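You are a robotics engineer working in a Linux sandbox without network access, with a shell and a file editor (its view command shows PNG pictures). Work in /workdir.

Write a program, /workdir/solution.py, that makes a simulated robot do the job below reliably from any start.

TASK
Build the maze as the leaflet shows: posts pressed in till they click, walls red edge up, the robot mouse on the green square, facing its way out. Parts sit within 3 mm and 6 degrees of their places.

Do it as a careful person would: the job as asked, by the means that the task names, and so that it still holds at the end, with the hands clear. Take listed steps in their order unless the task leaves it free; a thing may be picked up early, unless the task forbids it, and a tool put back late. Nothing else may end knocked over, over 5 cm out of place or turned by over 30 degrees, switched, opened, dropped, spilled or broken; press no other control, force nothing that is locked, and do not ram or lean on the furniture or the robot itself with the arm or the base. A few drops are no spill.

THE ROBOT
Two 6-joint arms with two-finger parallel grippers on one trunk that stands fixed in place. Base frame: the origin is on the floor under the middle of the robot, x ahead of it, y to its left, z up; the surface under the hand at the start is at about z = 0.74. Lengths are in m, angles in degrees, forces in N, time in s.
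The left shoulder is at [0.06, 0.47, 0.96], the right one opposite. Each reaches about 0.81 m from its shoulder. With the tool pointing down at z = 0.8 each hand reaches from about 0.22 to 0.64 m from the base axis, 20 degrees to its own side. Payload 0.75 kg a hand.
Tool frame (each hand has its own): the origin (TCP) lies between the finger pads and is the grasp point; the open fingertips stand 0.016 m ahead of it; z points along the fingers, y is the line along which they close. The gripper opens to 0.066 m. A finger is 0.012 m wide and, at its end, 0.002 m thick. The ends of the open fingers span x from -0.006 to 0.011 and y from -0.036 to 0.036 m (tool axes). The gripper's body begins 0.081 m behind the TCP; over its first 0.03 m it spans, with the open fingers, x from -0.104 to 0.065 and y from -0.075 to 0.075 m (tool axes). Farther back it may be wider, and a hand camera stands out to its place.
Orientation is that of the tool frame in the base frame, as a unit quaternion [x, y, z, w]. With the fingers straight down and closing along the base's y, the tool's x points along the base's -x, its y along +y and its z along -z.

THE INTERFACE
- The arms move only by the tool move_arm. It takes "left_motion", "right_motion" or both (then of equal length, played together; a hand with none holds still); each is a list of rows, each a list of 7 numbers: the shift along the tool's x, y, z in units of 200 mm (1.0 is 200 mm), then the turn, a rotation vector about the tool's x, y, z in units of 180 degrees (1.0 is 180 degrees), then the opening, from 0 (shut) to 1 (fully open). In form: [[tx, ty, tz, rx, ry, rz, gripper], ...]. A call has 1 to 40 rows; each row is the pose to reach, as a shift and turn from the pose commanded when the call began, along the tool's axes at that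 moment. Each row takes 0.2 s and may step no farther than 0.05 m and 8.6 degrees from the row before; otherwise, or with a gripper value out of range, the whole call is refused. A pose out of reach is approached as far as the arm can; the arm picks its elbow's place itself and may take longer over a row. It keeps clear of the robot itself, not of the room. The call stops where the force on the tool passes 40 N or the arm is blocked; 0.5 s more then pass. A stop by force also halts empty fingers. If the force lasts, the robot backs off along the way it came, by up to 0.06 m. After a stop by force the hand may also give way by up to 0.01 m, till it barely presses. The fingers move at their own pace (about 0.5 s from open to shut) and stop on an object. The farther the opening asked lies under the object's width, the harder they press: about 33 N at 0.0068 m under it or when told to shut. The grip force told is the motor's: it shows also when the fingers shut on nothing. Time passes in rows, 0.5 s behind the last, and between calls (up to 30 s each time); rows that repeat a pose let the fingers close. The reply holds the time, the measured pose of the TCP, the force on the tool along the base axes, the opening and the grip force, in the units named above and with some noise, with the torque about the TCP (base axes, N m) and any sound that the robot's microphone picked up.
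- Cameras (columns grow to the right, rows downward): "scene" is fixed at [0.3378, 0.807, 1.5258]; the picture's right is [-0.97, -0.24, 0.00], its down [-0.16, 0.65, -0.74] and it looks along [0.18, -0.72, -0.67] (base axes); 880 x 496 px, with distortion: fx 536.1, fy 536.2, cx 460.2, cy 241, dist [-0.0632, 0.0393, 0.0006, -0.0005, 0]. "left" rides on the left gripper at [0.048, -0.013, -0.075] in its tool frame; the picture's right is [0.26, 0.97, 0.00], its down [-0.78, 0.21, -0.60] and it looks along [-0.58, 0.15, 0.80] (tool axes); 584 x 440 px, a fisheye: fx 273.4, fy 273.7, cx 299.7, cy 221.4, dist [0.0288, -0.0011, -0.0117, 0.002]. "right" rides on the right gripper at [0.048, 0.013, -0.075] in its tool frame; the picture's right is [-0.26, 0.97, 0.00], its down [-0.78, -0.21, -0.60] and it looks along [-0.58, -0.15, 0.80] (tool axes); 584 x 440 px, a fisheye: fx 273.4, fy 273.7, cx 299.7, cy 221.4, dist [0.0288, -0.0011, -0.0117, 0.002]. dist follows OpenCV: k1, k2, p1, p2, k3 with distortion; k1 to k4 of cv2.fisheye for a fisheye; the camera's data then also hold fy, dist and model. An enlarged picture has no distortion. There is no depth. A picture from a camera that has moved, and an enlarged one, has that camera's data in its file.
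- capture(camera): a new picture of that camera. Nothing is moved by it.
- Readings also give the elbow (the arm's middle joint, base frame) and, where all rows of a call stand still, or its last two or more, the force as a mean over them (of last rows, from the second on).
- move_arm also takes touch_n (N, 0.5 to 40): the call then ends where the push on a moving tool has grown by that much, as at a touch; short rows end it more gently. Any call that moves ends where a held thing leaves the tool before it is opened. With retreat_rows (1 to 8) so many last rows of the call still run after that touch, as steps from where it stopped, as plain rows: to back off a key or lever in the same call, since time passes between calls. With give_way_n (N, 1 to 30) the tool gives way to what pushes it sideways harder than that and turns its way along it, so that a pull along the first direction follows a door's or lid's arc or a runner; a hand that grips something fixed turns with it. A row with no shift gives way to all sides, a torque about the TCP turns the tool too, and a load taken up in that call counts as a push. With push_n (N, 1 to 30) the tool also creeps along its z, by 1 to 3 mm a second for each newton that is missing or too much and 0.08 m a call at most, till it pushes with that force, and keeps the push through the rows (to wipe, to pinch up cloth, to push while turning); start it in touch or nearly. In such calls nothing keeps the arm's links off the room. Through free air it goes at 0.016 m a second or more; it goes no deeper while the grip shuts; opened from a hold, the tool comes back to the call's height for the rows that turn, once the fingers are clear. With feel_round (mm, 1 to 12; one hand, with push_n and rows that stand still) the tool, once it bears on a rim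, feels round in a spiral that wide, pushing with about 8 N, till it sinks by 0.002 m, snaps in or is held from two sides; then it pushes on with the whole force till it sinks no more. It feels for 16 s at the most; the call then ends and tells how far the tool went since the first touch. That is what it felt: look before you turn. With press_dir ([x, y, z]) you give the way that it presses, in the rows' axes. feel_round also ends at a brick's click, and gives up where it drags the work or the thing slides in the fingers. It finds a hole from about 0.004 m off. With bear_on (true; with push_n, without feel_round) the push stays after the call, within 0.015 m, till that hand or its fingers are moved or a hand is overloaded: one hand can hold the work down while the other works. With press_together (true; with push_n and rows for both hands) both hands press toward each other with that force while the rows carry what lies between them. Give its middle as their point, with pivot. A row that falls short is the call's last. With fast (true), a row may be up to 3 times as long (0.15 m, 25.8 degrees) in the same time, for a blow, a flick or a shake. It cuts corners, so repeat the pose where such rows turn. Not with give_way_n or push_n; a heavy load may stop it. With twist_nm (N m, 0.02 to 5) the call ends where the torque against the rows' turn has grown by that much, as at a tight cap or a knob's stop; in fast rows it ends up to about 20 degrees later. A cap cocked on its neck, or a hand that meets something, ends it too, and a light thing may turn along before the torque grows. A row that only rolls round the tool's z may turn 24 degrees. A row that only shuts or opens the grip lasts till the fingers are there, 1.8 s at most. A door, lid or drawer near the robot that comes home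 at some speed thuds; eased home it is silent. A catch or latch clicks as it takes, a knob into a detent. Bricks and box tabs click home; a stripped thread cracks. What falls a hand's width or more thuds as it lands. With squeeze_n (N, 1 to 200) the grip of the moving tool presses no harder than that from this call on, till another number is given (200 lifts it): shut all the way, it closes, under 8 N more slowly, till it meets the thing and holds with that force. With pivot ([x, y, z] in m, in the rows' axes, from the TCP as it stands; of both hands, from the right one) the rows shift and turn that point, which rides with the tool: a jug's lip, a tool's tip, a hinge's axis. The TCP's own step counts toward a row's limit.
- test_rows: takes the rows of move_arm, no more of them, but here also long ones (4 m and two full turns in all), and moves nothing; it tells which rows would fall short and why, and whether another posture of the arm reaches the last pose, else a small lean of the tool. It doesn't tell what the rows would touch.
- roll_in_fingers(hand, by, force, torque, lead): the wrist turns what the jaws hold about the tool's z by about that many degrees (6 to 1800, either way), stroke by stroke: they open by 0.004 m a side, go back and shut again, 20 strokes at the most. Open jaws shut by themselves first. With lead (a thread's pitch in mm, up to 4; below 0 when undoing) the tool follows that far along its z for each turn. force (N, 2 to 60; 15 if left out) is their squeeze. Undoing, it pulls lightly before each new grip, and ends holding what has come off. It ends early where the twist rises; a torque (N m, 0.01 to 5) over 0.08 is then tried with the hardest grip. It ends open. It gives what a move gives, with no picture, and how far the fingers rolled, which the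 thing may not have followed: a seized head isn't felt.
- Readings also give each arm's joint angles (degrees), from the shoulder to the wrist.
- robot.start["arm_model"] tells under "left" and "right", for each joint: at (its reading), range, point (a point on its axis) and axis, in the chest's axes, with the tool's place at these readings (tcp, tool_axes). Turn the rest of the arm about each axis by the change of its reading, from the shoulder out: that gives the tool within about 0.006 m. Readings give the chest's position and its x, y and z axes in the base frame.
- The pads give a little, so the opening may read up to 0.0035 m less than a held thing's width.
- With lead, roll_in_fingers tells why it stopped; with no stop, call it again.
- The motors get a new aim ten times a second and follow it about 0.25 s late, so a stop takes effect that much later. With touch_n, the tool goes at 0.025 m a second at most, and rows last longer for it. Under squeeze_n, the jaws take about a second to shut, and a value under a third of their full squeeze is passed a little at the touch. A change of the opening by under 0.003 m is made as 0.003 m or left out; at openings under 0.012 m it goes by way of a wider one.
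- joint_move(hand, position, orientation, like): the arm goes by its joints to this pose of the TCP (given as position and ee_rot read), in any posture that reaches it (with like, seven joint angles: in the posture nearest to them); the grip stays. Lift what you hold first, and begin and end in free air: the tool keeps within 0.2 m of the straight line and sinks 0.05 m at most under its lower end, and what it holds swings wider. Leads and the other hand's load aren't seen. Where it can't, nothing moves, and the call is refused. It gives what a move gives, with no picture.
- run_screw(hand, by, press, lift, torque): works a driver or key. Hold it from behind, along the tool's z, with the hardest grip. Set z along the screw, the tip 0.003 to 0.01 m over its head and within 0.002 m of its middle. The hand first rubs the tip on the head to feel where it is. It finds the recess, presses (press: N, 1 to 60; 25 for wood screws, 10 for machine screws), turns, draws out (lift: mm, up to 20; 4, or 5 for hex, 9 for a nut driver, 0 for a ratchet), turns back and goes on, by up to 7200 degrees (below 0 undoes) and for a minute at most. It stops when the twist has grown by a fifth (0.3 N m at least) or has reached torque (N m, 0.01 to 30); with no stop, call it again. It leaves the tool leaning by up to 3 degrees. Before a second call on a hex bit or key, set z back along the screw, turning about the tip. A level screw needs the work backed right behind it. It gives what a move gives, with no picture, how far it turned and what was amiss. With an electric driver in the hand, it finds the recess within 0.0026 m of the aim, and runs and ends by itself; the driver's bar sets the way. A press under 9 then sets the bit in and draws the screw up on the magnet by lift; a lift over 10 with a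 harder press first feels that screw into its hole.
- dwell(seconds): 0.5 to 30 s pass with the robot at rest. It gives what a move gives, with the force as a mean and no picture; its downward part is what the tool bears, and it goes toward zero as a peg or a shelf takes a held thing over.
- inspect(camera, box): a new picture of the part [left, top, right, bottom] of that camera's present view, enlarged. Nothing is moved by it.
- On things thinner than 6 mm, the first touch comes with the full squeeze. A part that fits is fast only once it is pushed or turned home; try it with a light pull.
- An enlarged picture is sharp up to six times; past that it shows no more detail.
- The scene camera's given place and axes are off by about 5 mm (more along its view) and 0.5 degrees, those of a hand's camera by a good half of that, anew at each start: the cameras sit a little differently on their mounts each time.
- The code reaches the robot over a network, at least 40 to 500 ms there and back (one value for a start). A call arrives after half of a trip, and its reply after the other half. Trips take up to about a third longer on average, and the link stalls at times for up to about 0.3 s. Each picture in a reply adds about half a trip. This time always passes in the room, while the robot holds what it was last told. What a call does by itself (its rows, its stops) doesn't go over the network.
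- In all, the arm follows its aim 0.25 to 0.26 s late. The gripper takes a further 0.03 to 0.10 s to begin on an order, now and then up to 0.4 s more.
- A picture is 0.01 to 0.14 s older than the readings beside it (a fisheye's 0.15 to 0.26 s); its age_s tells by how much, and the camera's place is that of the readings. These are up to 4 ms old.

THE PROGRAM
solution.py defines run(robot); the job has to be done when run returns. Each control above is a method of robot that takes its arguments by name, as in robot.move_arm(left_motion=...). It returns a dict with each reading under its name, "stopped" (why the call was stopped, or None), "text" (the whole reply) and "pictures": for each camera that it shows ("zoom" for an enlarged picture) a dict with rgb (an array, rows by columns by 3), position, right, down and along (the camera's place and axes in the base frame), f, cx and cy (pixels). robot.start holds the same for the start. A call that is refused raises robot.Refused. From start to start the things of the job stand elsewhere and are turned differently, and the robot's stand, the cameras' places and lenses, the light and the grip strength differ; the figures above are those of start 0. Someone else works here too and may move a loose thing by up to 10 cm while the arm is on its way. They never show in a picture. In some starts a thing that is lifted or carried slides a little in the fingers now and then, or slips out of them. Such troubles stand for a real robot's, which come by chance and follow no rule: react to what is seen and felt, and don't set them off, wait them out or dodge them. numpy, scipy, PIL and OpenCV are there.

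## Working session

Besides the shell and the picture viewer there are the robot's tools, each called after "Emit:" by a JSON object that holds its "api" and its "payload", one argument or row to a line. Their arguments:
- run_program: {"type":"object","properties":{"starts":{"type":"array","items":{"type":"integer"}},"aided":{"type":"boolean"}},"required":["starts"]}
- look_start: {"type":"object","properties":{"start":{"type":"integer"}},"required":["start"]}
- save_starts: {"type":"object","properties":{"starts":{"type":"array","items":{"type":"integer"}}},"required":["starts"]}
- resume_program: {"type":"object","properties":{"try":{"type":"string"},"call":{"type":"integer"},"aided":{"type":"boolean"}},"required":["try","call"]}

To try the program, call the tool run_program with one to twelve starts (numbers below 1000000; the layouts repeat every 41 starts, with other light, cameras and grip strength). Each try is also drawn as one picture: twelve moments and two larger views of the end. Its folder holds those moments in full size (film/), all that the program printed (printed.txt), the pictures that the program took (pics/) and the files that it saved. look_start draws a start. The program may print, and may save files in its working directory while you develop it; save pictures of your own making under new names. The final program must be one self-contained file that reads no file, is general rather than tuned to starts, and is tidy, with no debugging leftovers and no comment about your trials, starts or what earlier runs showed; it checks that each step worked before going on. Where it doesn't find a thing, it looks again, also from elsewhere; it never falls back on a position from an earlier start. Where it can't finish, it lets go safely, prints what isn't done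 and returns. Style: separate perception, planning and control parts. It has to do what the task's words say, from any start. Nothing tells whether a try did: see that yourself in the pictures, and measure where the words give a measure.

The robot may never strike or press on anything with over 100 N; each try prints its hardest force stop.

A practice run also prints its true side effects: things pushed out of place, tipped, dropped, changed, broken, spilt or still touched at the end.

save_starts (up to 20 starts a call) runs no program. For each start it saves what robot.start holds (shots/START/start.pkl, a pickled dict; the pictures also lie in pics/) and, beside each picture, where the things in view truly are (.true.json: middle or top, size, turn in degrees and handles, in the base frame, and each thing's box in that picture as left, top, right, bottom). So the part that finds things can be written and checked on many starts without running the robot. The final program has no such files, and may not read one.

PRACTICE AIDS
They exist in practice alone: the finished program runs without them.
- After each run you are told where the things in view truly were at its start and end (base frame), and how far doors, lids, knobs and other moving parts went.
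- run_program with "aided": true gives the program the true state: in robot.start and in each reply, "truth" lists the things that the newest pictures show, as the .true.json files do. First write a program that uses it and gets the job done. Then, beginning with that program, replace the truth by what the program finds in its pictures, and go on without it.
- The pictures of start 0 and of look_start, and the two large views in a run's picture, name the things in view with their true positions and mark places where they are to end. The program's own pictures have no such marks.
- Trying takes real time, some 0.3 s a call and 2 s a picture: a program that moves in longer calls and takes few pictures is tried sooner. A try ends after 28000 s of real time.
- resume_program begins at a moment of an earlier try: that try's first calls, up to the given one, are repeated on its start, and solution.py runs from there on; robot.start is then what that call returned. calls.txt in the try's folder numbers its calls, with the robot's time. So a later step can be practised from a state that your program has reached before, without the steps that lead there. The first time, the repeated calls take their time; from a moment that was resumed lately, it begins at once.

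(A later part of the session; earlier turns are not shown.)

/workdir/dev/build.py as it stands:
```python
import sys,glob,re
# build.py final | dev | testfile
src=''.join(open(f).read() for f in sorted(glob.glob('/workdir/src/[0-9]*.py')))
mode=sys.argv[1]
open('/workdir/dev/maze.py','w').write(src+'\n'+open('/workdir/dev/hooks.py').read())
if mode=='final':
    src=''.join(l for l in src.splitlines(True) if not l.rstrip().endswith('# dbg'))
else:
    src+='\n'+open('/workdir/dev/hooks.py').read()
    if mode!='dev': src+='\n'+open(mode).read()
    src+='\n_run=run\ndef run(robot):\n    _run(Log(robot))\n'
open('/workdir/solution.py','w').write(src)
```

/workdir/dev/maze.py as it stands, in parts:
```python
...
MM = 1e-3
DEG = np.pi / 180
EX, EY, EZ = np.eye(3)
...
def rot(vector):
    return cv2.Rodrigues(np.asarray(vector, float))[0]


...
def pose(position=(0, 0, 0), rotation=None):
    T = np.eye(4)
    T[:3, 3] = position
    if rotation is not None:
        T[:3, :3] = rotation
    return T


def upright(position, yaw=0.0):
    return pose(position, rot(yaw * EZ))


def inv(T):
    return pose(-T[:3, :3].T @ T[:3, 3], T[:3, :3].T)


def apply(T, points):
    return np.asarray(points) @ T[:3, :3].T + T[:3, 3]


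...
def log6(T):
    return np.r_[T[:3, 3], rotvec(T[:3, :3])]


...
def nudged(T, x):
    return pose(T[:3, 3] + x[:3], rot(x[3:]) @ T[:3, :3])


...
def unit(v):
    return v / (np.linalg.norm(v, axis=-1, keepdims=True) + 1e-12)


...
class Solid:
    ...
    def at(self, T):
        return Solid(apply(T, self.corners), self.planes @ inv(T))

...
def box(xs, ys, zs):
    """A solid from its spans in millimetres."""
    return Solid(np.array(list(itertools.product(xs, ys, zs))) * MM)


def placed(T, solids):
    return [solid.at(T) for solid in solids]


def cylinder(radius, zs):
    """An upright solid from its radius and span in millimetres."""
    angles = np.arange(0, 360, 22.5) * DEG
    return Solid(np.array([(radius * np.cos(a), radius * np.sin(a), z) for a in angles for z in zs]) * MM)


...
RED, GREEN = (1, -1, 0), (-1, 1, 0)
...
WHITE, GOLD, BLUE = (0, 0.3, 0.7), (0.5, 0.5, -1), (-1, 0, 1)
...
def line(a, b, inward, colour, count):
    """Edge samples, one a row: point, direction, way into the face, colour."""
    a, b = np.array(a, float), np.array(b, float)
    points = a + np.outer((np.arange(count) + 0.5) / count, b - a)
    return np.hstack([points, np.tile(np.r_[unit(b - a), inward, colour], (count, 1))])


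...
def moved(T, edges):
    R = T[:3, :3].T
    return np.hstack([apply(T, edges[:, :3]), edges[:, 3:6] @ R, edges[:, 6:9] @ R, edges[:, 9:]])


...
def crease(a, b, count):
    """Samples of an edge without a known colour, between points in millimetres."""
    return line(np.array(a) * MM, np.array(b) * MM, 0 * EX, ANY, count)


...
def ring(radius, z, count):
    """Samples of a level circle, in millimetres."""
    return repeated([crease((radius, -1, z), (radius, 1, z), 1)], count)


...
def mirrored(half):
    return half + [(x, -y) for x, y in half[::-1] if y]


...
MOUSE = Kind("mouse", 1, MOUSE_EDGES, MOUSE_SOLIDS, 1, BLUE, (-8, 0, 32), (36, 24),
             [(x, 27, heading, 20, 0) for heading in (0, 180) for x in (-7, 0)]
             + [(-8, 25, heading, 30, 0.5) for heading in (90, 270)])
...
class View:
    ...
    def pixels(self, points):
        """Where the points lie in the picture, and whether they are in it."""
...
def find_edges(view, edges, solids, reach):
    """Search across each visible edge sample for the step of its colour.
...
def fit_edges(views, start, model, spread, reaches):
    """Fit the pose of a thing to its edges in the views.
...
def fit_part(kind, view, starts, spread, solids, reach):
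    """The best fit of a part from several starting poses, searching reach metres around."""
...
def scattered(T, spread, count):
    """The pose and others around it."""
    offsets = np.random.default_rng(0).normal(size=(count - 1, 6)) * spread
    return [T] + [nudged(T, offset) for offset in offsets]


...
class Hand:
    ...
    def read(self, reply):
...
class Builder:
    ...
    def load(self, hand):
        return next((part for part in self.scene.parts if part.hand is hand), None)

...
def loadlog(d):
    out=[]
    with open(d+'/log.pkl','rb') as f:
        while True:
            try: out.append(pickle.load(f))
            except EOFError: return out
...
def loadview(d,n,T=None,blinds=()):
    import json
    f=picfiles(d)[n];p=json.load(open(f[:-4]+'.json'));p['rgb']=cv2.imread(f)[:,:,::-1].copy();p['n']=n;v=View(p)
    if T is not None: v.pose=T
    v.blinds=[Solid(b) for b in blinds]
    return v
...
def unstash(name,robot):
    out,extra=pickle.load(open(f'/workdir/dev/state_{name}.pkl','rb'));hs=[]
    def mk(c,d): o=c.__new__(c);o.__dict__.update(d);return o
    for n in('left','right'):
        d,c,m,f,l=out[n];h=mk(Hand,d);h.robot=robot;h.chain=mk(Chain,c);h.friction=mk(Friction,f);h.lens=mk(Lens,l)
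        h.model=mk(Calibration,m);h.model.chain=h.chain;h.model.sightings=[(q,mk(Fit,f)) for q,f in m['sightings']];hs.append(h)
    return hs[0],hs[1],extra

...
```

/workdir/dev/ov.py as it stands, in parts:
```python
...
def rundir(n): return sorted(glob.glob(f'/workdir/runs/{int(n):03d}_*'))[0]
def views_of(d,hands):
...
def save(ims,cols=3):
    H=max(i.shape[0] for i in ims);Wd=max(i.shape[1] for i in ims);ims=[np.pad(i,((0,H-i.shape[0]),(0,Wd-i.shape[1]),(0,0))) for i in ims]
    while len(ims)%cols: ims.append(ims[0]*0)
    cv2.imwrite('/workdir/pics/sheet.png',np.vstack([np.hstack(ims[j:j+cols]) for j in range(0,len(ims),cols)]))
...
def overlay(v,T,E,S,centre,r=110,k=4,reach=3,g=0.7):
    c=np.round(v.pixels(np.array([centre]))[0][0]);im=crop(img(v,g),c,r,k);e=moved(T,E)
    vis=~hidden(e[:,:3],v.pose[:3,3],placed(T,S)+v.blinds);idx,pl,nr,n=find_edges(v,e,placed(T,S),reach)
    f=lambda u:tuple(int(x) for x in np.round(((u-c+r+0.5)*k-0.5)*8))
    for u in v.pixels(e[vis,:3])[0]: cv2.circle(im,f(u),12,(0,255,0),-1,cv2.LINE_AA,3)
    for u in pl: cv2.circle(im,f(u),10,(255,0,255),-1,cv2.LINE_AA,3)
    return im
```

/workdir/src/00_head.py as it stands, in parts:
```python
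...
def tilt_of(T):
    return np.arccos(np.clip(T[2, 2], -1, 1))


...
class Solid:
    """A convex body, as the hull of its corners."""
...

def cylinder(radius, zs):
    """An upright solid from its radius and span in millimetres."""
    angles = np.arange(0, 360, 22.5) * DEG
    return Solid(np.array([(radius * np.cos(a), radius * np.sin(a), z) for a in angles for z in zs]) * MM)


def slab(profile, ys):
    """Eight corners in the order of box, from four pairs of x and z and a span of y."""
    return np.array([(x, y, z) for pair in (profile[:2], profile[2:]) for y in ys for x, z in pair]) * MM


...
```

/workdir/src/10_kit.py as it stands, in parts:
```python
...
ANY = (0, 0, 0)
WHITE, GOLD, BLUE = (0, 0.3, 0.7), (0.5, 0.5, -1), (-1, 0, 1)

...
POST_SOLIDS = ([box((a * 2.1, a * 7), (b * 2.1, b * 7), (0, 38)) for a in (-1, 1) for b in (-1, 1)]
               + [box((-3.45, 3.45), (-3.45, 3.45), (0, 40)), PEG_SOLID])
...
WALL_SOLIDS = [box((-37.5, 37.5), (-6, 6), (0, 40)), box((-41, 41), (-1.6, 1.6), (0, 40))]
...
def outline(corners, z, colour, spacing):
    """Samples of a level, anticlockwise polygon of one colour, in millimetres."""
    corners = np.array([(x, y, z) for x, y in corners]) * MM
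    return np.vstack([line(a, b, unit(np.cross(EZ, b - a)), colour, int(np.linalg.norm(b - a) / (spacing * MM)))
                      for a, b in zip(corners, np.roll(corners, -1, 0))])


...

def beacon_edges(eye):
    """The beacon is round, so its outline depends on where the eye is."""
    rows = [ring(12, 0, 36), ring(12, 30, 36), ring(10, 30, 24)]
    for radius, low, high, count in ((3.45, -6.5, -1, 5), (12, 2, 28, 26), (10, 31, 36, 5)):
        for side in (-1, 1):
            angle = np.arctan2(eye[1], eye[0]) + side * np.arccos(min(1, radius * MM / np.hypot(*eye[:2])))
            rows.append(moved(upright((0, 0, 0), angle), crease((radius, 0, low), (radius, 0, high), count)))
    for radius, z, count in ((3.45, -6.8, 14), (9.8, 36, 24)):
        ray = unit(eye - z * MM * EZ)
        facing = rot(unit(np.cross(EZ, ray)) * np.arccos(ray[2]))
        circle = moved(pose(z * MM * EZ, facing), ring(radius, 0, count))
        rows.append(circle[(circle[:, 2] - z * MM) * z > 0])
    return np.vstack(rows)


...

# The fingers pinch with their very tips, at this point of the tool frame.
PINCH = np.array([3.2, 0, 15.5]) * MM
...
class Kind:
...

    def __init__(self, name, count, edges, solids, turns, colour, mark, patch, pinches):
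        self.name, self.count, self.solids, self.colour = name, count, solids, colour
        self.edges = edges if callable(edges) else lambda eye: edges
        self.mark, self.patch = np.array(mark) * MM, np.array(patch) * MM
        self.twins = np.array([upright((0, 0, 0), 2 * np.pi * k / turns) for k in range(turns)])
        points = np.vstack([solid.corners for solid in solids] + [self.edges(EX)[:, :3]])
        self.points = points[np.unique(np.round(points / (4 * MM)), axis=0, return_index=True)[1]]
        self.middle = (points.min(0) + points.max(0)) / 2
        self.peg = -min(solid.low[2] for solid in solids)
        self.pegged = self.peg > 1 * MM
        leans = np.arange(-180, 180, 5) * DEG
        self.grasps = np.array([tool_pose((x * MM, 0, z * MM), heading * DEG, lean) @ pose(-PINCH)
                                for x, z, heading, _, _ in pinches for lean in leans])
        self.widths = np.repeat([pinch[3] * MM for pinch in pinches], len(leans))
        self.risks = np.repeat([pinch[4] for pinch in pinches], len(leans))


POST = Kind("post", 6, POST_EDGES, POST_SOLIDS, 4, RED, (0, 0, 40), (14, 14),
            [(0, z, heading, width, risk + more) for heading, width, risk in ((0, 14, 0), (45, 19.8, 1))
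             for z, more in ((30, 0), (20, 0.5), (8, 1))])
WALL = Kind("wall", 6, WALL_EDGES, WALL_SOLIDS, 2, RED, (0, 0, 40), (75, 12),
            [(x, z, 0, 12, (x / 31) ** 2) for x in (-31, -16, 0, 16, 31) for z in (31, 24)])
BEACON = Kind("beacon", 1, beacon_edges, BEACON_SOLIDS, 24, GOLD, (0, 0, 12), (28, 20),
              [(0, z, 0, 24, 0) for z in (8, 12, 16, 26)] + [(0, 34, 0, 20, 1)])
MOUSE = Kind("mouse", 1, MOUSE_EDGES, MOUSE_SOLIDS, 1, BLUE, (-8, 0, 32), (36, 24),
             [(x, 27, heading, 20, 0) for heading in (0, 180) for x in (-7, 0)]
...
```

View /workdir/pics/sheet.png

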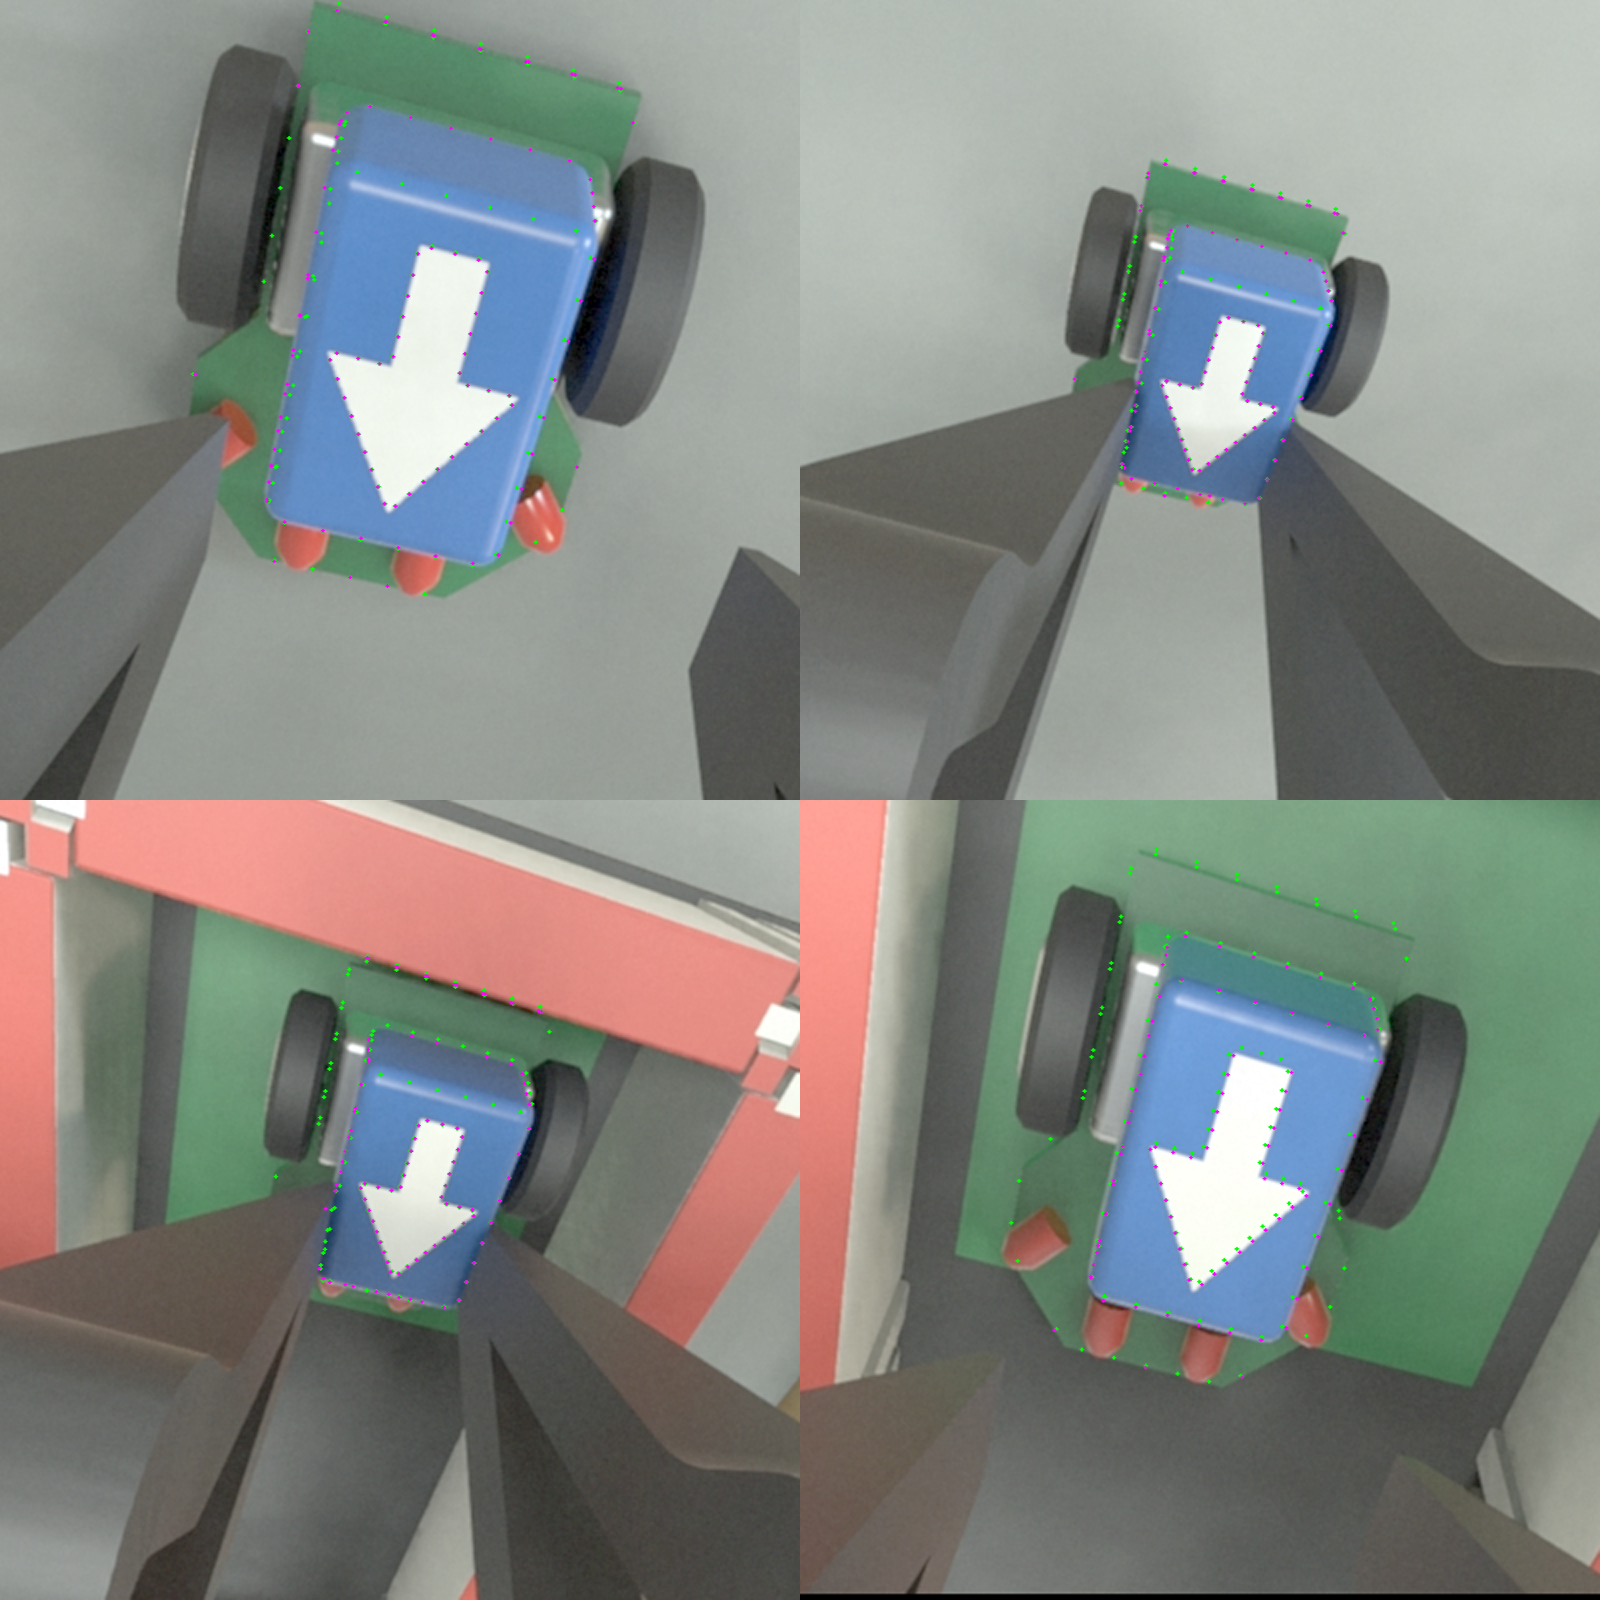

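```bash
cd /workdir/dev && head -c 1500 m4.py; echo; cat util.py; grep -l mouse ../runs/*/solution.py | head -0; grep -n "mouse" e*.py | cut -c1-160 | head
```

```text
exec(open('/workdir/dev/ov.py').read())
class Rb: pass
L,R,_=unstash('cal0',Rb())
vs=views_of(rundir(33),{'left':L,'right':R})
ims=[]
def fp(kind,v,T):
    return fit_edges([v],T,lambda T,e:(kind.edges(apply(inv(T),e)),placed(T,kind.solids)),[.004]*3+[.03,.03,.1],(24,16,10,6))
for v in vs:
    T=upright((0.0365,0.4088,-0.012),40*DEG)@pose((0.008,0,0));f=fp(MOUSE,v,T);print(f.agree,f.seen,log6(f.pose)*1000)
    ims.append(overlay(v,f.pose,MOUSE_EDGES,MOUSE_SOLIDS,apply(f.pose,MOUSE.middle),290,1,6,1.0))
v=views_of(rundir(32),{'left':L,'right':R})[4]
f=fp(BEACON,v,pose((.085,.265,0)));print(f.agree,f.seen,log6(f.pose)*1000)
ims.append(overlay(v,f.pose,beacon_edges(apply(inv(f.pose),v.pose[:3,3])),BEACON_SOLIDS,apply(f.pose,BEACON.middle),290,1,6,1.0))
save(ims)
print([(k.name,len(k.grasps),len(k.points)) for k in KINDS])

def W(h,p): return np.array(p)-[0.56,0,0.752]
def look_pose(h,target,offset):
    # camera looks at target from offset
    d=-unit(np.array(offset,float));best=None
    for lean in np.arange(-20,100,5):
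      for hd in np.arange(-180,180,10):
        T=tool_pose((0,0,0),hd*DEG,lean*DEG);C=T@h.model.mount
        if C[:3,2]@d<0.99: continue
        T[:3,3]=target+offset-C[:3,3]
        q,g=h.solve(T);c=np.linalg.norm(g[:3])*100+np.linalg.norm(g[3:])+0.01*np.abs(q-h.q).sum()+5*(1-C[:3,2]@d)
        if best is None or c<best[0]: best=(c,q,T,hd,lean)
    trace('look',best[0],best[3:]);return best[1]
def zoom(h,p,half=50):
    v=View.__new__(View);v.lens=h.lens;v.pose=h.model.camera(h.q);uv=h.lens.project(apply(inv(v.pose),np.array([p])))[0]
    uv=np.clip(uv,half,np.array([584,440])-half)
    return h.picture((uv[0]-half,uv[1]-half,uv[0]+half,uv[1]+half))
def line_to(h,T,step=0.02,pace=0.04,rest=0):
    A=h.tool;g=gap6(T,A);n=max(1,int(np.ceil(max(np.linalg.norm(g[:3])/step,np.linalg.norm(g[3:])/0.2))));q=h.q;path=[]
    for k in range(1,n+1): q=h.solve(nudged(A,g*k/n),q)[0];path.append(q)
    h.travel(path,pace,rest)
def hover(h,pt,goal,tol=0.6*MM,n=6,zt=2*MM):
    for k in range(n):
        e=apply(h.tool,pt)-goal;trace(' hov',e/MM)
        if np.hypot(*e[:2])<tol and abs(e[2])<zt: return
        h.steer(pt,goal)
def posts(robot): return [t for t in robot.truth if t['name']=='maze post']
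PINCH=np.array([3.2*MM,0,15.5*MM])
def pinch_pose(p,hd,ln,roll=0): return tool_pose(p,hd*DEG,ln*DEG,roll*DEG)@pose(-PINCH)
def near_truth(robot,name,h,p):
    c=[t for t in robot.truth if t['name']==name]
    if not c: return None
    t=min(c,key=lambda t:np.linalg.norm(W(h,t['centre'])-p));return (t['centre'],t['yaw'],t['tilt'])
def watch(h,target,hd,ln,dist=0.2,ang=12):
    T=tool_pose((0,0,0),hd*DEG,ln*DEG);d=T[:3,:3]@np.array([-np.sin(ang*DEG),0,np.cos(ang*DEG)])
    T[:3,3]=target-dist*d-(T@h.model.mount)[:3,3];q,g=h.solve(T);trace('watch',g[:3]/MM,g[3:]/DEG);h.travel([q],rest=3)
def see_post(h,P,half=40):
    v=zoom(h,P,half);best=None
    for d in itertools.product((-3*MM,0,3*MM),repeat=2):
        f=fit_edges([v],upright(P-HEIGHT*EZ+[*d,0]),lambda T,e:(post_top(3),[]),[3*MM,3*MM,0.3*MM,.005,.005,.05],(30,15,8,4))
        if best is None or f.agree>best.agree: best=f
    trace('post',best.agree,best.seen,log6(best.pose)*1000);return apply(best.pose,HEIGHT*EZ)
def fingers(w):
    out=[]
    for s in(1,-1):
        P=np.array([(x,y,z) for x0,x1,y0,y1,z in[(-2.5,9,0,2.5,17),(-31,34,6,27,-50),(-31,34,6,27,-60)] for x in(x0,x1) for y in(y0,y1)])*MM;P[:,1]=s*(P[:,1]+w/2);out.append(Solid(P))
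    return out
def look_held(h,H,E,S,n=8,fixed=[],spread=[.001,.001,.001,.02,.02,.02]):
    v=h.picture(WIDE);v.blinds=placed(h.tool,fingers(h.width))
    f=register([v],RIM_SOLIDS+placed(h.tool@H,S)+fixed,1.0*MM,0.3*DEG,(5,3));g=gap6(f.pose,v.pose)
    h.model.add(h.q,f);v.pose=h.model.camera(h.q);v.blinds=placed(h.tool,fingers(h.width))
    best=None;rng=np.random.default_rng(0)
    for k in range(n):
        b=fit_edges([v],nudged(h.tool@H,rng.normal(size=6)*spread*(k>0)),lambda T,e:(E,placed(T,S)+RIM_SOLIDS+fixed),[.003]*3+[.1]*3,(12,7,4,3))
        if best is None or b.agree>best.agree: best=b
    N=inv(h.tool)@best.pose;d=gap6(N,H)
    trace('held',f.agree,f.seen,g[:3]/MM,'|',best.agree,best.seen,best.pose[:3,3]/MM,log6(best.pose)[3:]/DEG,'slip',d[:3]/MM,d[3:]/DEG)
    return N
def push(h,F,dz=0,rest=1):
    pass
def push_aim(h,pt,F,q=None,drag=1.0):
    q=h.q if q is None else q
    T,J=h.model.forward(q);here=apply(T,pt);effect=J[:3]+np.cross(J[3:].T,here-T[:3,3]).T
    tau=effect.T@F;lead=tau/Friction.STIFFNESS
    return q+h.friction.sag+lead+drag*Friction.DRAG*np.tanh(lead/(0.5*Friction.DRAG))
def see(h,T0,E,S,half=70,n=6,at=0.02):
    v=zoom(h,apply(T0,at*EZ),half);v.blinds=placed(h.tool,fingers(h.width));best=None;rng=np.random.default_rng(0)
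    for k in range(n):
        f=fit_edges([v],nudged(T0,rng.normal(size=6)*[.002,.002,0,0,0,.02]*(k>0)),lambda T,e:(E,placed(T,S)),[5*MM,5*MM,1*MM,.005,.005,.1],(20,12,6,3))
        if best is None or f.agree>best.agree: best=f
    trace('see',best.agree,best.seen,best.pose[:3,3]/MM,log6(best.pose)[3:]/DEG);return best.pose
def go(h,T,**k):
    q=h.model.inverse(T[None])[0];trace('go',q/DEG);h.travel([q],**k)
def wall_grasp(x,depth,ln,phi):
    return tool_pose((x*MM,0,HEIGHT-depth*MM),0,ln*DEG)@pose((0,0,0),rot(phi*DEG*EX))@pose(-PINCH)
```

```bash
cd /workdir/dev && python3 -c "
import json;d=json.load(open('/workdir/shots/0/pics/000_scene.true.json'));d=d if isinstance(d,list) else d['things'];print([t for t in d if t['name'] in('robot mouse','goal beacon')])" && cat > m5.py <<'E'
exec(open('/workdir/dev/ov.py').read())
from scipy.optimize import least_squares
class Rb: pass
L,R,_=unstash('cal0',Rb())
vs=[(v,upright((0.0365,0.4088,-0.012),40*DEG)@pose((0.008,0,0))) for v in views_of(rundir(33),{'left':L,'right':R})]
d=rundir(46);recs=[x for x in loadlog(d) if x[0]=='keep' and x[1] in('held','locate')]
for i,x in enumerate(recs):
    vd,name,T0,T=x[2]
    if name=='mouse': vs.append((loadview(d,i-len(recs),vd['pose'],vd['blinds']),upright((-.0795,.127,0)) if i==len(recs)-1 else T))
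def flanks(radius,zs,count,eye):
    rows=[]
    for side in(-1,1):
        a=np.arctan2(eye[1],eye[0])+side*np.arccos(min(1,radius*MM/np.hypot(*eye[:2])))
        rows.append(moved(upright((0,0,0),a),crease((radius,0,zs[0]),(radius,0,zs[1]),count)))
    return np.vstack(rows)
def outl(c,z,col,ns):
    c=np.array([(x,y,z) for x,y in c])*MM
    return np.vstack([line(a,b,unit(np.cross(EZ,b-a)),col,n) for a,b,n in zip(c,np.roll(c,-1,0),ns)])
names='wx wr wz yi yo x0 x1 hy zt zb a0 aw a1 ah a2 pz p0 py'.split()
p0=np.array([-11.5,11.4,11.5,14.5,20.5,-22.5,6.5,9.6,31.5,17.5,-19,2.6,-9.3,7.5,3,4.6,-25,14])
def edges(p,eye):
    wx,wr,wz,yi,yo,x0,x1,hy,zt,zb,a0,aw,a1,ah,a2,pz,q0,py=p
    rows=[outl(mirrored([(a0,-aw),(a1,-aw),(a1,-ah),(a2,0)]),32,(1,.5,0),[6,3,9,9,3,6,3])]
    rows+=[outl(mirrored([(x0,-hy),(x1,-hy)]),z,BLUE,[9,6,9,6]) for z in(zb,zt)]
    rows+=[line((q0*MM,-py*MM,pz*MM),(q0*MM,py*MM,pz*MM),EX,GREEN,7)]
    for s in(-1,1):
        T=pose((wx*MM,0,wz*MM),rot(-s*90*DEG*EX))
        rows+=[moved(T,np.vstack([ring(wr,yi,24),ring(wr,yo,24),flanks(wr,(yi+.5,yo-.5),4,apply(inv(T),eye))]))]
    return np.vstack(rows)
S=[box((-22.4, 6.4), (-9.4, 9.4), (17, 31.4)), box((-19, -4), (-13, 13), (5, 17)),box((-25, 1), (-14, 14), (3, 4.4))]+[cylinder(11,(-2.9,2.9)).at(pose((-11.5*MM,y*MM,11.5*MM),rot(90*DEG*EX))) for y in(-17.5,17.5)]
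p=p0.copy();Ts=[T for v,T in vs]
for it in range(6):
    M=[]
    for n,(v,_) in enumerate(vs):
        f=fit_edges([v],Ts[n],lambda T,e:(edges(p,apply(inv(T),e)),placed(T,S)),[.003]*3+[.05]*3,(16,10,6,4) if it==0 else(5,4));Ts[n]=f.pose
        eye=apply(inv(f.pose),v.pose[:3,3]);idx,pl,nr,cnt=find_edges(v,moved(f.pose,edges(p,eye)),placed(f.pose,S),5);M.append((v,eye,idx,pl,nr))
        if it in(0,5): print(n,f.agree,f.seen,f.pose[:3,3]/MM,log6(f.pose)[3:]/DEG)
    def res(x):
        r=[(x[:18]-p0)/np.array([1,1,.1,1,.1]+[1]*13)]
        for n,(v,eye,idx,pl,nr) in enumerate(M):
            T=nudged(Ts[n],x[18+6*n:24+6*n]*[MM,MM,MM,DEG,DEG,DEG]);r.append(((v.pixels(apply(T,edges(x[:18],eye)[idx,:3]))[0]-pl)*nr).sum(1))
        return np.concatenate(r)
    x=least_squares(res,np.r_[p,np.zeros(6*len(M))],loss='cauchy',f_scale=1.0,max_nfev=12).x;p=x[:18]
    Ts=[nudged(Ts[n],x[18+6*n:24+6*n]*[MM,MM,MM,DEG,DEG,DEG]) for n in range(len(M))]
    print(dict(zip(names,np.round(p,2).tolist())))
ims=[overlay(v,T,edges(p,apply(inv(T),v.pose[:3,3])),S,apply(T,MOUSE.middle),290,1,4,0.7) for (v,_),T in zip(vs,Ts)]
save(ims[:7]+ims[-2:],3)
E
python3 m5.py
```

```text
[{'name': 'goal beacon', 'centre': [0.645, 0.265, 0.77], 'size': [0.024, 0.024, 0.055], 'yaw': 90.0, 'tilt': 0, 'foot_top_z': [0.743, 0.798], 'box': [359, 315, 374, 339]}, {'name': 'robot mouse', 'centre': [0.603, 0.413, 0.756], 'size': [0.041, 0.053, 0.032], 'yaw': -50.0, 'tilt': 0, 'foot_top_z': [0.74, 0.772], 'box': [342, 393, 378, 427]}]
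0 73 168 [ 42.37 414.13 -12.39] [-0.38 -0.28 40.19]
1 72 158 [ 44.14 413.81 -12.97] [ 0.53 -0.24 41.31]
2 87 172 [ 43.14 412.53 -11.1 ] [ 0.7   0.18 39.28]
3 59 153 [ 43.7  414.02 -10.16] [ 1.59  0.33 38.91]
4 71 131 [ 41.57 415.6  -12.22] [ 0.86 -0.24 40.4 ]
5 94 170 [ 40.82 414.72 -12.25] [ 1.92  1.48 40.94]
6 116 171 [ 38.87 414.9   27.74] [ 1.91  2.84 40.73]
7 99 175 [-97.96 138.91  15.11] [ 1.69 -2.02 -1.21]
8 104 175 [-100.77  141.09   13.21] [1.16 5.58 0.47]
9 96 176 [-95.27 140.03  12.76] [ 0.95 -1.4  -0.65]
10 109 177 [-79.6  127.81   0.14] [ 1.13  0.86 -0.34]
{'wx': -11.47, 'wr': 11.03, 'wz': 11.46, 'yi': 14.57, 'yo': 20.3, 'x0': -22.8, 'x1': 6.66, 'hy': 9.75, 'zt': 31.04, 'zb': 17.79, 'a0': -18.78, 'aw': 2.58, 'a1': -9.26, 'ah': 7.53, 'a2': 3.11, 'pz': 4.14, 'p0': -25.24, 'py': 13.9}
{'wx': -11.27, 'wr': 10.76, 'wz': 11.48, 'yi': 14.39, 'yo': 19.71, 'x0': -22.7, 'x1': 6.49, 'hy': 9.67, 'zt': 30.64, 'zb': 18.12, 'a0': -18.72, 'aw': 2.53, 'a1': -9.36, 'ah': 7.42, 'a2': 2.87, 'pz': 4.52, 'p0': -25.1, 'py': 14.05}
{'wx': -11.27, 'wr': 10.79, 'wz': 11.49, 'yi': 14.48, 'yo': 19.39, 'x0': -22.64, 'x1': 6.28, 'hy': 9.7, 'zt': 30.31, 'zb': 18.22, 'a0': -18.71, 'aw': 2.53, 'a1': -9.35, 'ah': 7.42, 'a2': 2.86, 'pz': 4.09, 'p0': -24.95, 'py': 13.98}
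{'wx': -11.27, 'wr': 10.78, 'wz': 11.49, 'yi': 14.66, 'yo': 19.41, 'x0': -22.76, 'x1': 6.46, 'hy': 9.74, 'zt': 30.26, 'zb': 18.24, 'a0': -18.78, 'aw': 2.55, 'a1': -9.38, 'ah': 7.45, 'a2': 2.9, 'pz': 3.42, 'p0': -24.97, 'py': 14.03}
{'wx': -11.21, 'wr': 10.77, 'wz': 11.49, 'yi': 14.63, 'yo': 19.3, 'x0': -22.68, 'x1': 6.24, 'hy': 9.7, 'zt': 30.23, 'zb': 18.27, 'a0': -18.75, 'aw': 2.53, 'a1': -9.38, 'ah': 7.41, 'a2': 2.86, 'pz': 3.53, 'p0': -24.87, 'py': 14.04}
0 77 106 [ 41.72 414.68 -10.13] [-0.05 -0.98 40.15]
1 66 94 [ 40.44 414.71  -9.3 ] [ 0.58 -0.61 40.52]
2 90 134 [ 39.63 409.98  -9.29] [ 1.1  -0.1  40.27]
3 81 96 [ 44.1  410.82  -8.69] [ 0.46 -0.3  39.97]
4 51 75 [ 38.74 419.41 -10.34] [ 0.9  -0.26 40.02]
5 104 135 [ 41.01 413.77  -9.81] [ 1.21  0.1  40.63]
6 119 141 [ 39.12 414.3   29.45] [ 1.76  1.62 40.59]
7 98 141 [-99.15 138.71  16.15] [ 1.35 -0.91 -0.51]
8 96 141 [-99.46 140.8   14.14] [0.56 2.81 0.79]
9 96 141 [-95.28 139.78  14.06] [ 0.71 -2.55 -0.63]
10 113 144 [-79.55 127.92   1.17] [ 1.48  0.22 -0.34]
{'wx': -11.13, 'wr': 10.77, 'wz': 11.49, 'yi': 14.58, 'yo': 19.25, 'x0': -22.59, 'x1': 6.49, 'hy': 9.67, 'zt': 30.24, 'zb': 18.28, 'a0': -18.66, 'aw': 2.52, 'a1': -9.32, 'ah': 7.39, 'a2': 2.9, 'pz': 4.25, 'p0': -25.54, 'py': 14.02}
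```

View /workdir/pics/sheet.png

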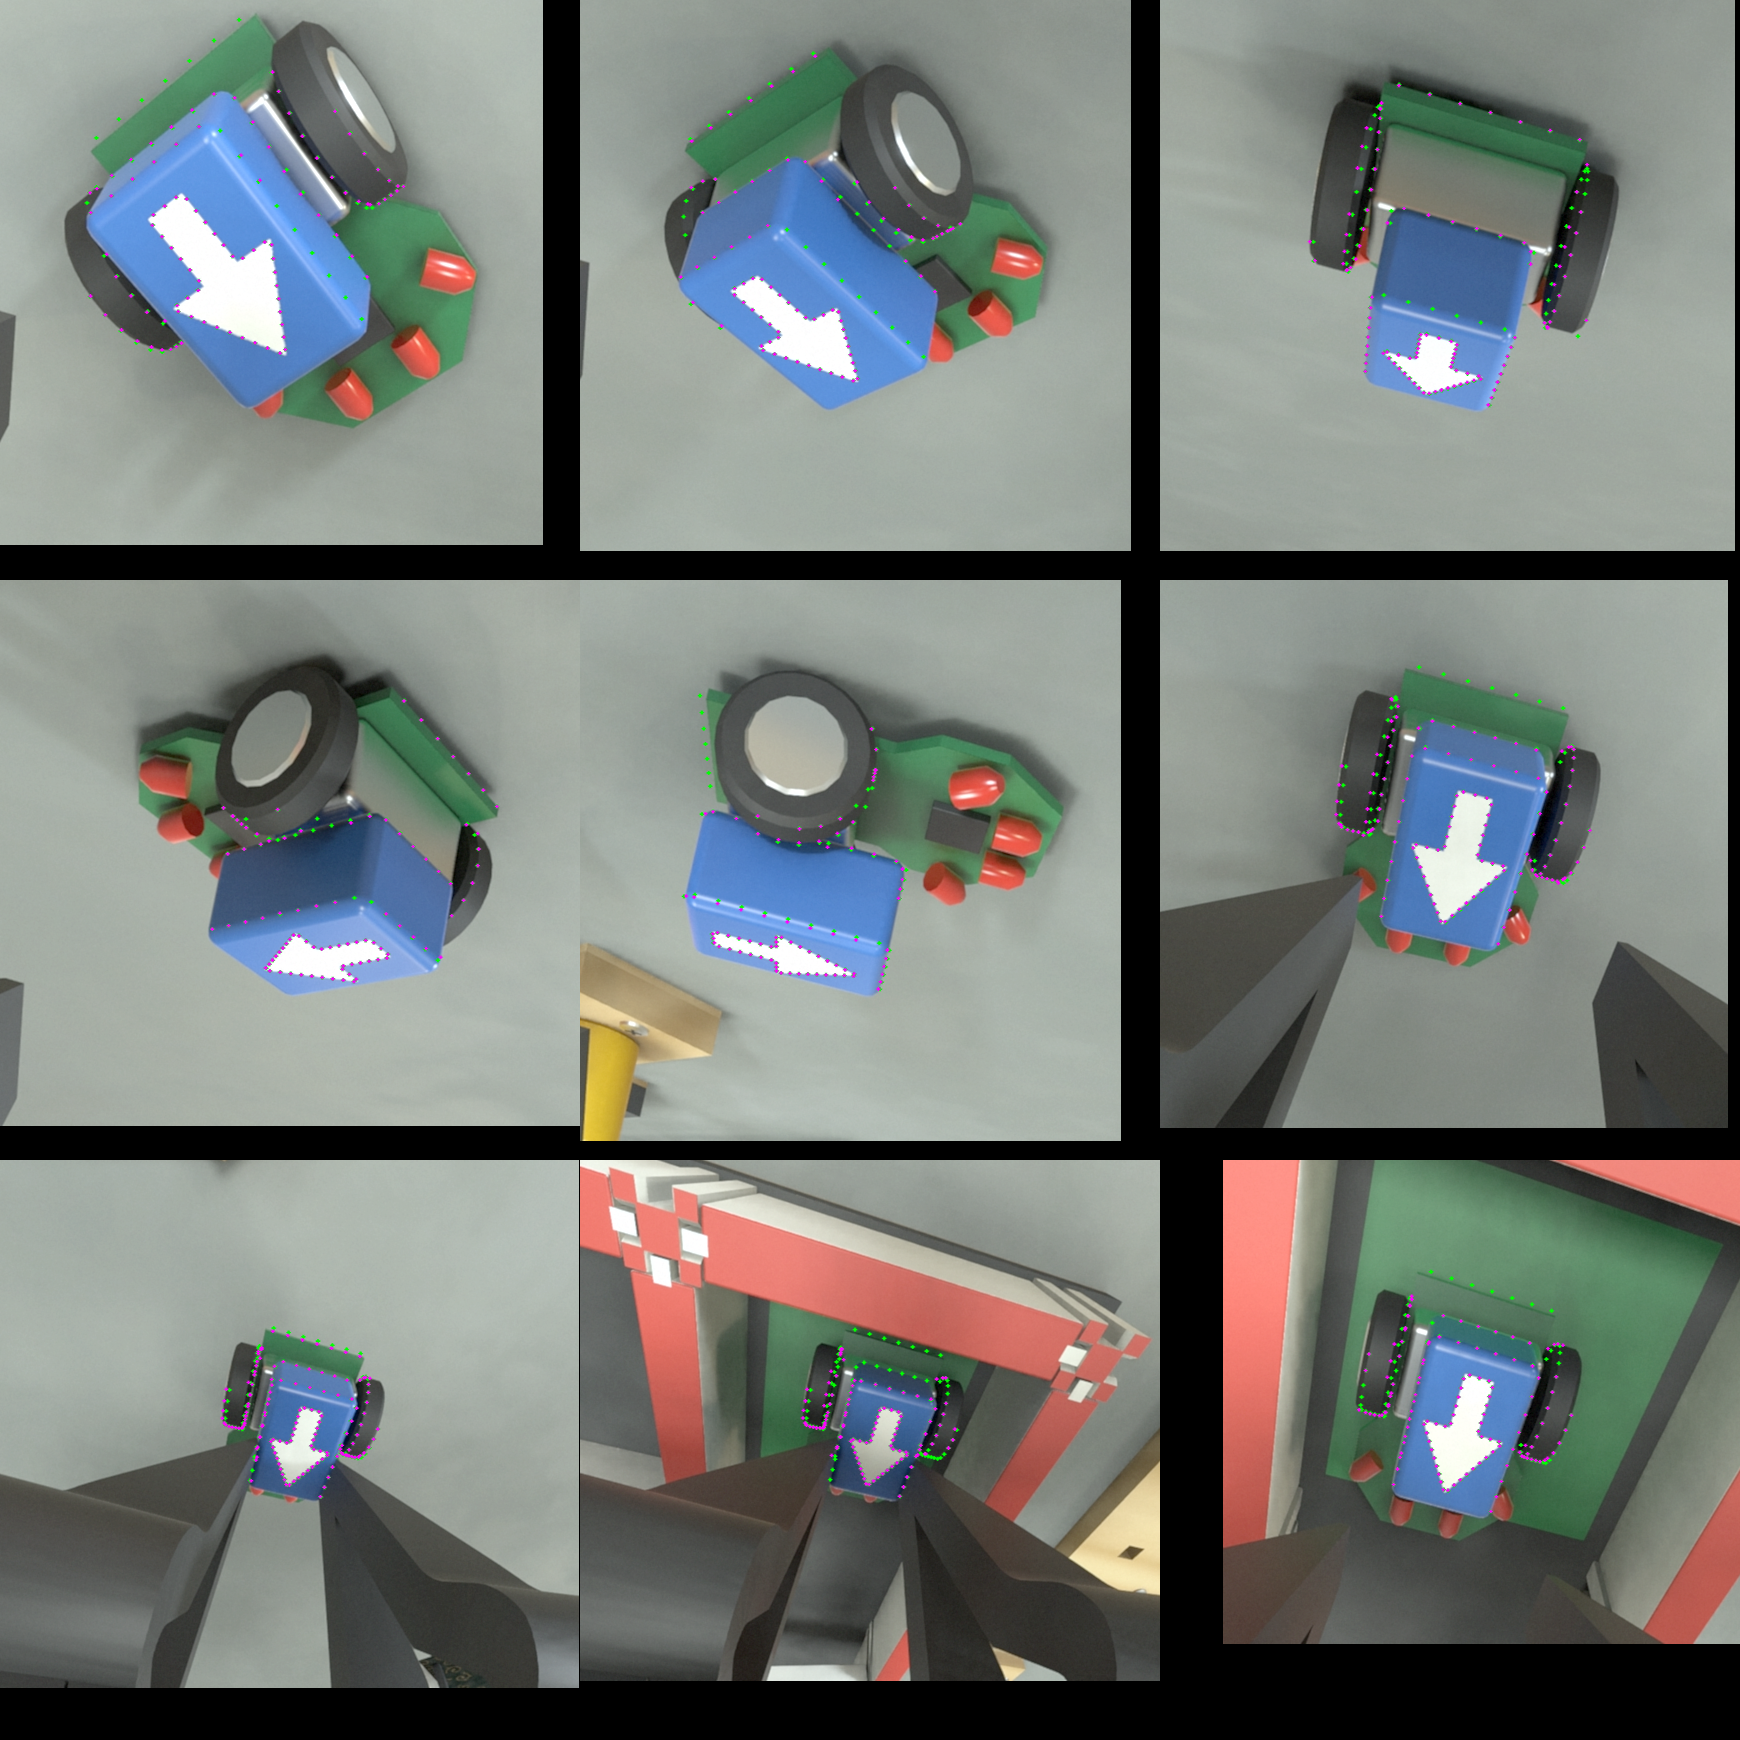

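```bash
cd /workdir && python3 - <<'E'
p='src/00_head.py';s=open(p).read()
a=s.index("def cylinder");b=s.index("def slab")
s=s[:a]+'''def turned(*profile):
    """An upright round solid from pairs of radius and height in millimetres."""
    angles = np.arange(0, 360, 15) * DEG
    return Solid(np.array([(r * np.cos(a), r * np.sin(a), z) for a in angles for r, z in profile]) * MM)


def bevelled(spans, bevel):
    """A box with its edges cut off."""
    inner = np.array(spans) + [bevel, -bevel]
    return Solid(np.vstack([box(*np.where(axis[:, None], spans, inner)).corners for axis in np.eye(3)]))


'''+s[b:]
open(p,'w').write(s)
p='src/10_kit.py';s=open(p).read()
a=s.index("def beacon_edges");b=s.index("# The fingers pinch")
s=s[:a]+'''class Contour:
    """The outline of a rounded solid, which depends on where the eye is."""

    def __init__(self, solid, colour):
        hull, rows, planes = ConvexHull(solid.corners), [], []
        for face, neighbours in enumerate(hull.neighbors):
            for corner, other in enumerate(neighbours):
                a, b = hull.points[np.delete(hull.simplices[face], corner)]
                if face < other and not np.allclose(*hull.equations[[face, other]]):
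                    count = 1 + int(np.linalg.norm(b - a) / (2 * MM))
                    rows.append(line(a, b, unit(hull.points.mean(0) - a), colour, count))
                    planes += [hull.equations[[face, other]]] * count
        self.rows, self.planes = np.vstack(rows), np.array(planes)

    def edges(self, eye):
        facing = self.planes @ np.r_[eye, 1] > 0
        return self.rows[facing[:, 0] != facing[:, 1]]


BEACON_SOLIDS = [turned((12, 0), (12, 30)), turned((3.45, 0), (3.45, -7), (2.5, -8.7), (1, -9.5)),
                 turned((10, 30), (10, 36), (8.6, 41), (5, 44.6), (1, 45.9))]
BEACON_EDGES = np.vstack([ring(12, 0, 36), ring(12, 30, 36), ring(10, 30, 24)])
BEACON_CONTOURS = [Contour(solid, ANY) for solid in BEACON_SOLIDS]

AXLES = [pose((-11.5 * MM, 0, 11.5 * MM), rot(angle * DEG * EX)) for angle in (90, -90)]
WHEELS = [turned((10.3, 14.5), (11.5, 15.5), (11.5, 19.5), (10.3, 20.4)).at(axle) for axle in AXLES]
BATTERY = bevelled([(-23, 7), (-10, 10), (17, 31.9)], 0.9)
MOUSE_PLATE = mirrored([(-25, -14), (1, -14), (7, -19), (17, -19), (28, -10)])
MOUSE_SOLIDS = WHEELS + [BATTERY, box((-21, -2), (-13.5, 13.5), (5, 17)), box((-25, 1), (-14, 14), (3, 5)),
                         box((9, 24), (-15, 15), (5, 9)), box((18, 22), (-2, 2), (0, 3)),
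                         Solid(np.array([(x, y, z) for x, y in MOUSE_PLATE[1:-1] for z in (3, 5)]) * MM)]
MOUSE_EDGES = np.vstack([outline(mirrored([(-19, -2.6), (-9.3, -2.6), (-9.3, -7.5), (3, 0)]), 32, (1, 0.5, 0), 1.5)]
                        + [outline(MOUSE_PLATE, z, GREEN, 6) for z in (3, 5)]
                        + [moved(axle, ring(6.8, 20.6, 16)) for axle in AXLES])
MOUSE_CONTOURS = [Contour(BATTERY, BLUE)] + [Contour(wheel, BLACK) for wheel in WHEELS]

'''+s[b:]
s=s.replace("WHITE, GOLD, BLUE = (0, 0.3, 0.7), (0.5, 0.5, -1), (-1, 0, 1)","WHITE, BLACK, GOLD, BLUE = (0, 0.3, 0.7), (-0.3, -0.7, -0.3), (0.5, 0.5, -1), (-1, 0, 1)")
s=s.replace('''name, count, edges, solids, turns, colour, mark, patch, pinches):
        self.name, self.count, self.solids, self.colour = name, count, solids, colour
        self.edges = edges if callable(edges) else lambda eye: edges
''','''name, count, creases, contours, solids, turns, colour, mark, patch, pinches):
        self.name, self.count, self.solids, self.colour = name, count, solids, colour
        self.creases, self.contours = creases, contours
''')
s=s.replace("[self.edges(EX)[:, :3]])","[creases[:, :3]])")
s=s.replace('''for pinch in pinches], len(leans))


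POST =''','''for pinch in pinches], len(leans))

    def edges(self, eye):
        return np.vstack([self.creases] + [contour.edges(eye) for contour in self.contours])


POST =''')
s=s.replace("POST_EDGES, POST_SOLIDS,","POST_EDGES, [], POST_SOLIDS,").replace("WALL_EDGES, WALL_SOLIDS,","WALL_EDGES, [], WALL_SOLIDS,").replace("beacon_edges, BEACON_SOLIDS,","BEACON_EDGES, BEACON_CONTOURS, BEACON_SOLIDS,").replace("MOUSE_EDGES, MOUSE_SOLIDS,","MOUSE_EDGES, MOUSE_CONTOURS, MOUSE_SOLIDS,")
open(p,'w').write(s)
E
python3 dev/build.py dev; cd dev; cat > m6.py <<'E'
exec(open('/workdir/dev/ov.py').read())
class Rb: pass
L,R,_=unstash('cal0',Rb())
vs=[(MOUSE,v,upright((0.0365,0.4088,-0.012),40*DEG)@pose((0.008,0,0))) for v in views_of(rundir(33),{'left':L,'right':R})]
d=rundir(46);recs=[x for x in loadlog(d) if x[0]=='keep' and x[1] in('held','locate')]
for i,x in enumerate(recs):
    vd,name,T0,T=x[2]
    vs.append((MOUSE if name=='mouse' else BEACON,loadview(d,i-len(recs),vd['pose'],vd['blinds']),upright((-.0795,.127,0)) if i==len(recs)-1 else T))
ims=[]
for k,v,T in vs:
    f=fit_part(k,v,scattered(T,np.repeat([MM,DEG],3),4),np.repeat([3*MM,5*DEG],3),[],3*MM);T=f.pose
    print(k.name,f.agree,f.seen,T[:3,3]/MM,log6(T)[3:]/DEG,round(tilt_of(T)/DEG,1),apply(inv(v.pose),T[:3,3])[2]/MM)
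    ims.append(overlay(v,T,k.edges(apply(inv(T),v.pose[:3,3])),k.solids,apply(T,k.middle),290,1,4,0.7))
save(ims[:5]+ims[6:7]+ims[-4:-2]+ims[-1:],3)
E
python3 m6.py
```

```text
mouse 135 231 [ 42.22 414.85 -13.77] [ 1.45  0.27 40.66] 1.4 163.63975842895408
mouse 123 226 [ 43.59 414.88 -12.51] [ 2.47 -0.46 41.07] 2.5 180.43428502794927
mouse 159 214 [ 44.14 413.16 -11.97] [-0.23  0.67 40.21] 0.7 187.6152551913303
mouse 93 213 [ 45.19 415.72 -11.24] [-0.71 -1.12 39.26] 1.3 187.48745820730028
mouse 100 183 [ 43.18 415.02 -12.56] [ 0.91 -2.47 40.85] 2.6 184.18008117833554
beacon 154 182 [ 85.85 265.73   1.51] [ -0.63  -2.96 -40.65] 3.0 109.23254162236813
beacon 173 231 [ 88.95 266.27  52.14] [ -0.28  -0.53 -47.87] 0.6 101.14160437700478
beacon 166 223 [-167.12   -1.06   83.2 ] [ -1.96  15.49 -96.99] 13.8 102.8600987895515
beacon 152 179 [-165.24   -0.41   84.98] [   1.08   18.8  -100.77] 16.5 147.14960617746107
beacon 141 153 [-164.83    0.73   85.2 ] [   1.25   19.23 -102.37] 16.8 113.95888126269618
beacon 127 155 [ 83.86 -51.89  25.9 ] [   0.61    0.04 -152.95] 0.4 115.14762489078927
beacon 116 181 [ 89.26 -45.2    1.79] [   1.04   -0.07 -144.77] 0.8 125.49440775670112
mouse 181 227 [ 42.29 414.44 -13.8 ] [-0.07  0.42 40.59] 0.4 146.6363022186509
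mouse 166 211 [ 40.04 414.75  26.46] [ 0.18  1.94 40.37] 1.9 122.84898275676238
mouse 128 208 [-97.41 138.23  13.92] [ 0.12 -1.7  -1.04] 1.7 123.2697279258592
mouse 125 210 [-98.44 140.42  11.49] [-0.59  3.13  0.53] 3.2 123.06981724639257
mouse 110 207 [-94.69 139.42  11.96] [-0.15 -1.6  -1.  ] 1.6 122.51385868167772
mouse 161 236 [-78.37 127.51  -2.41] [ 0.06  0.49 -0.04] 0.5 152.24309947855068
```

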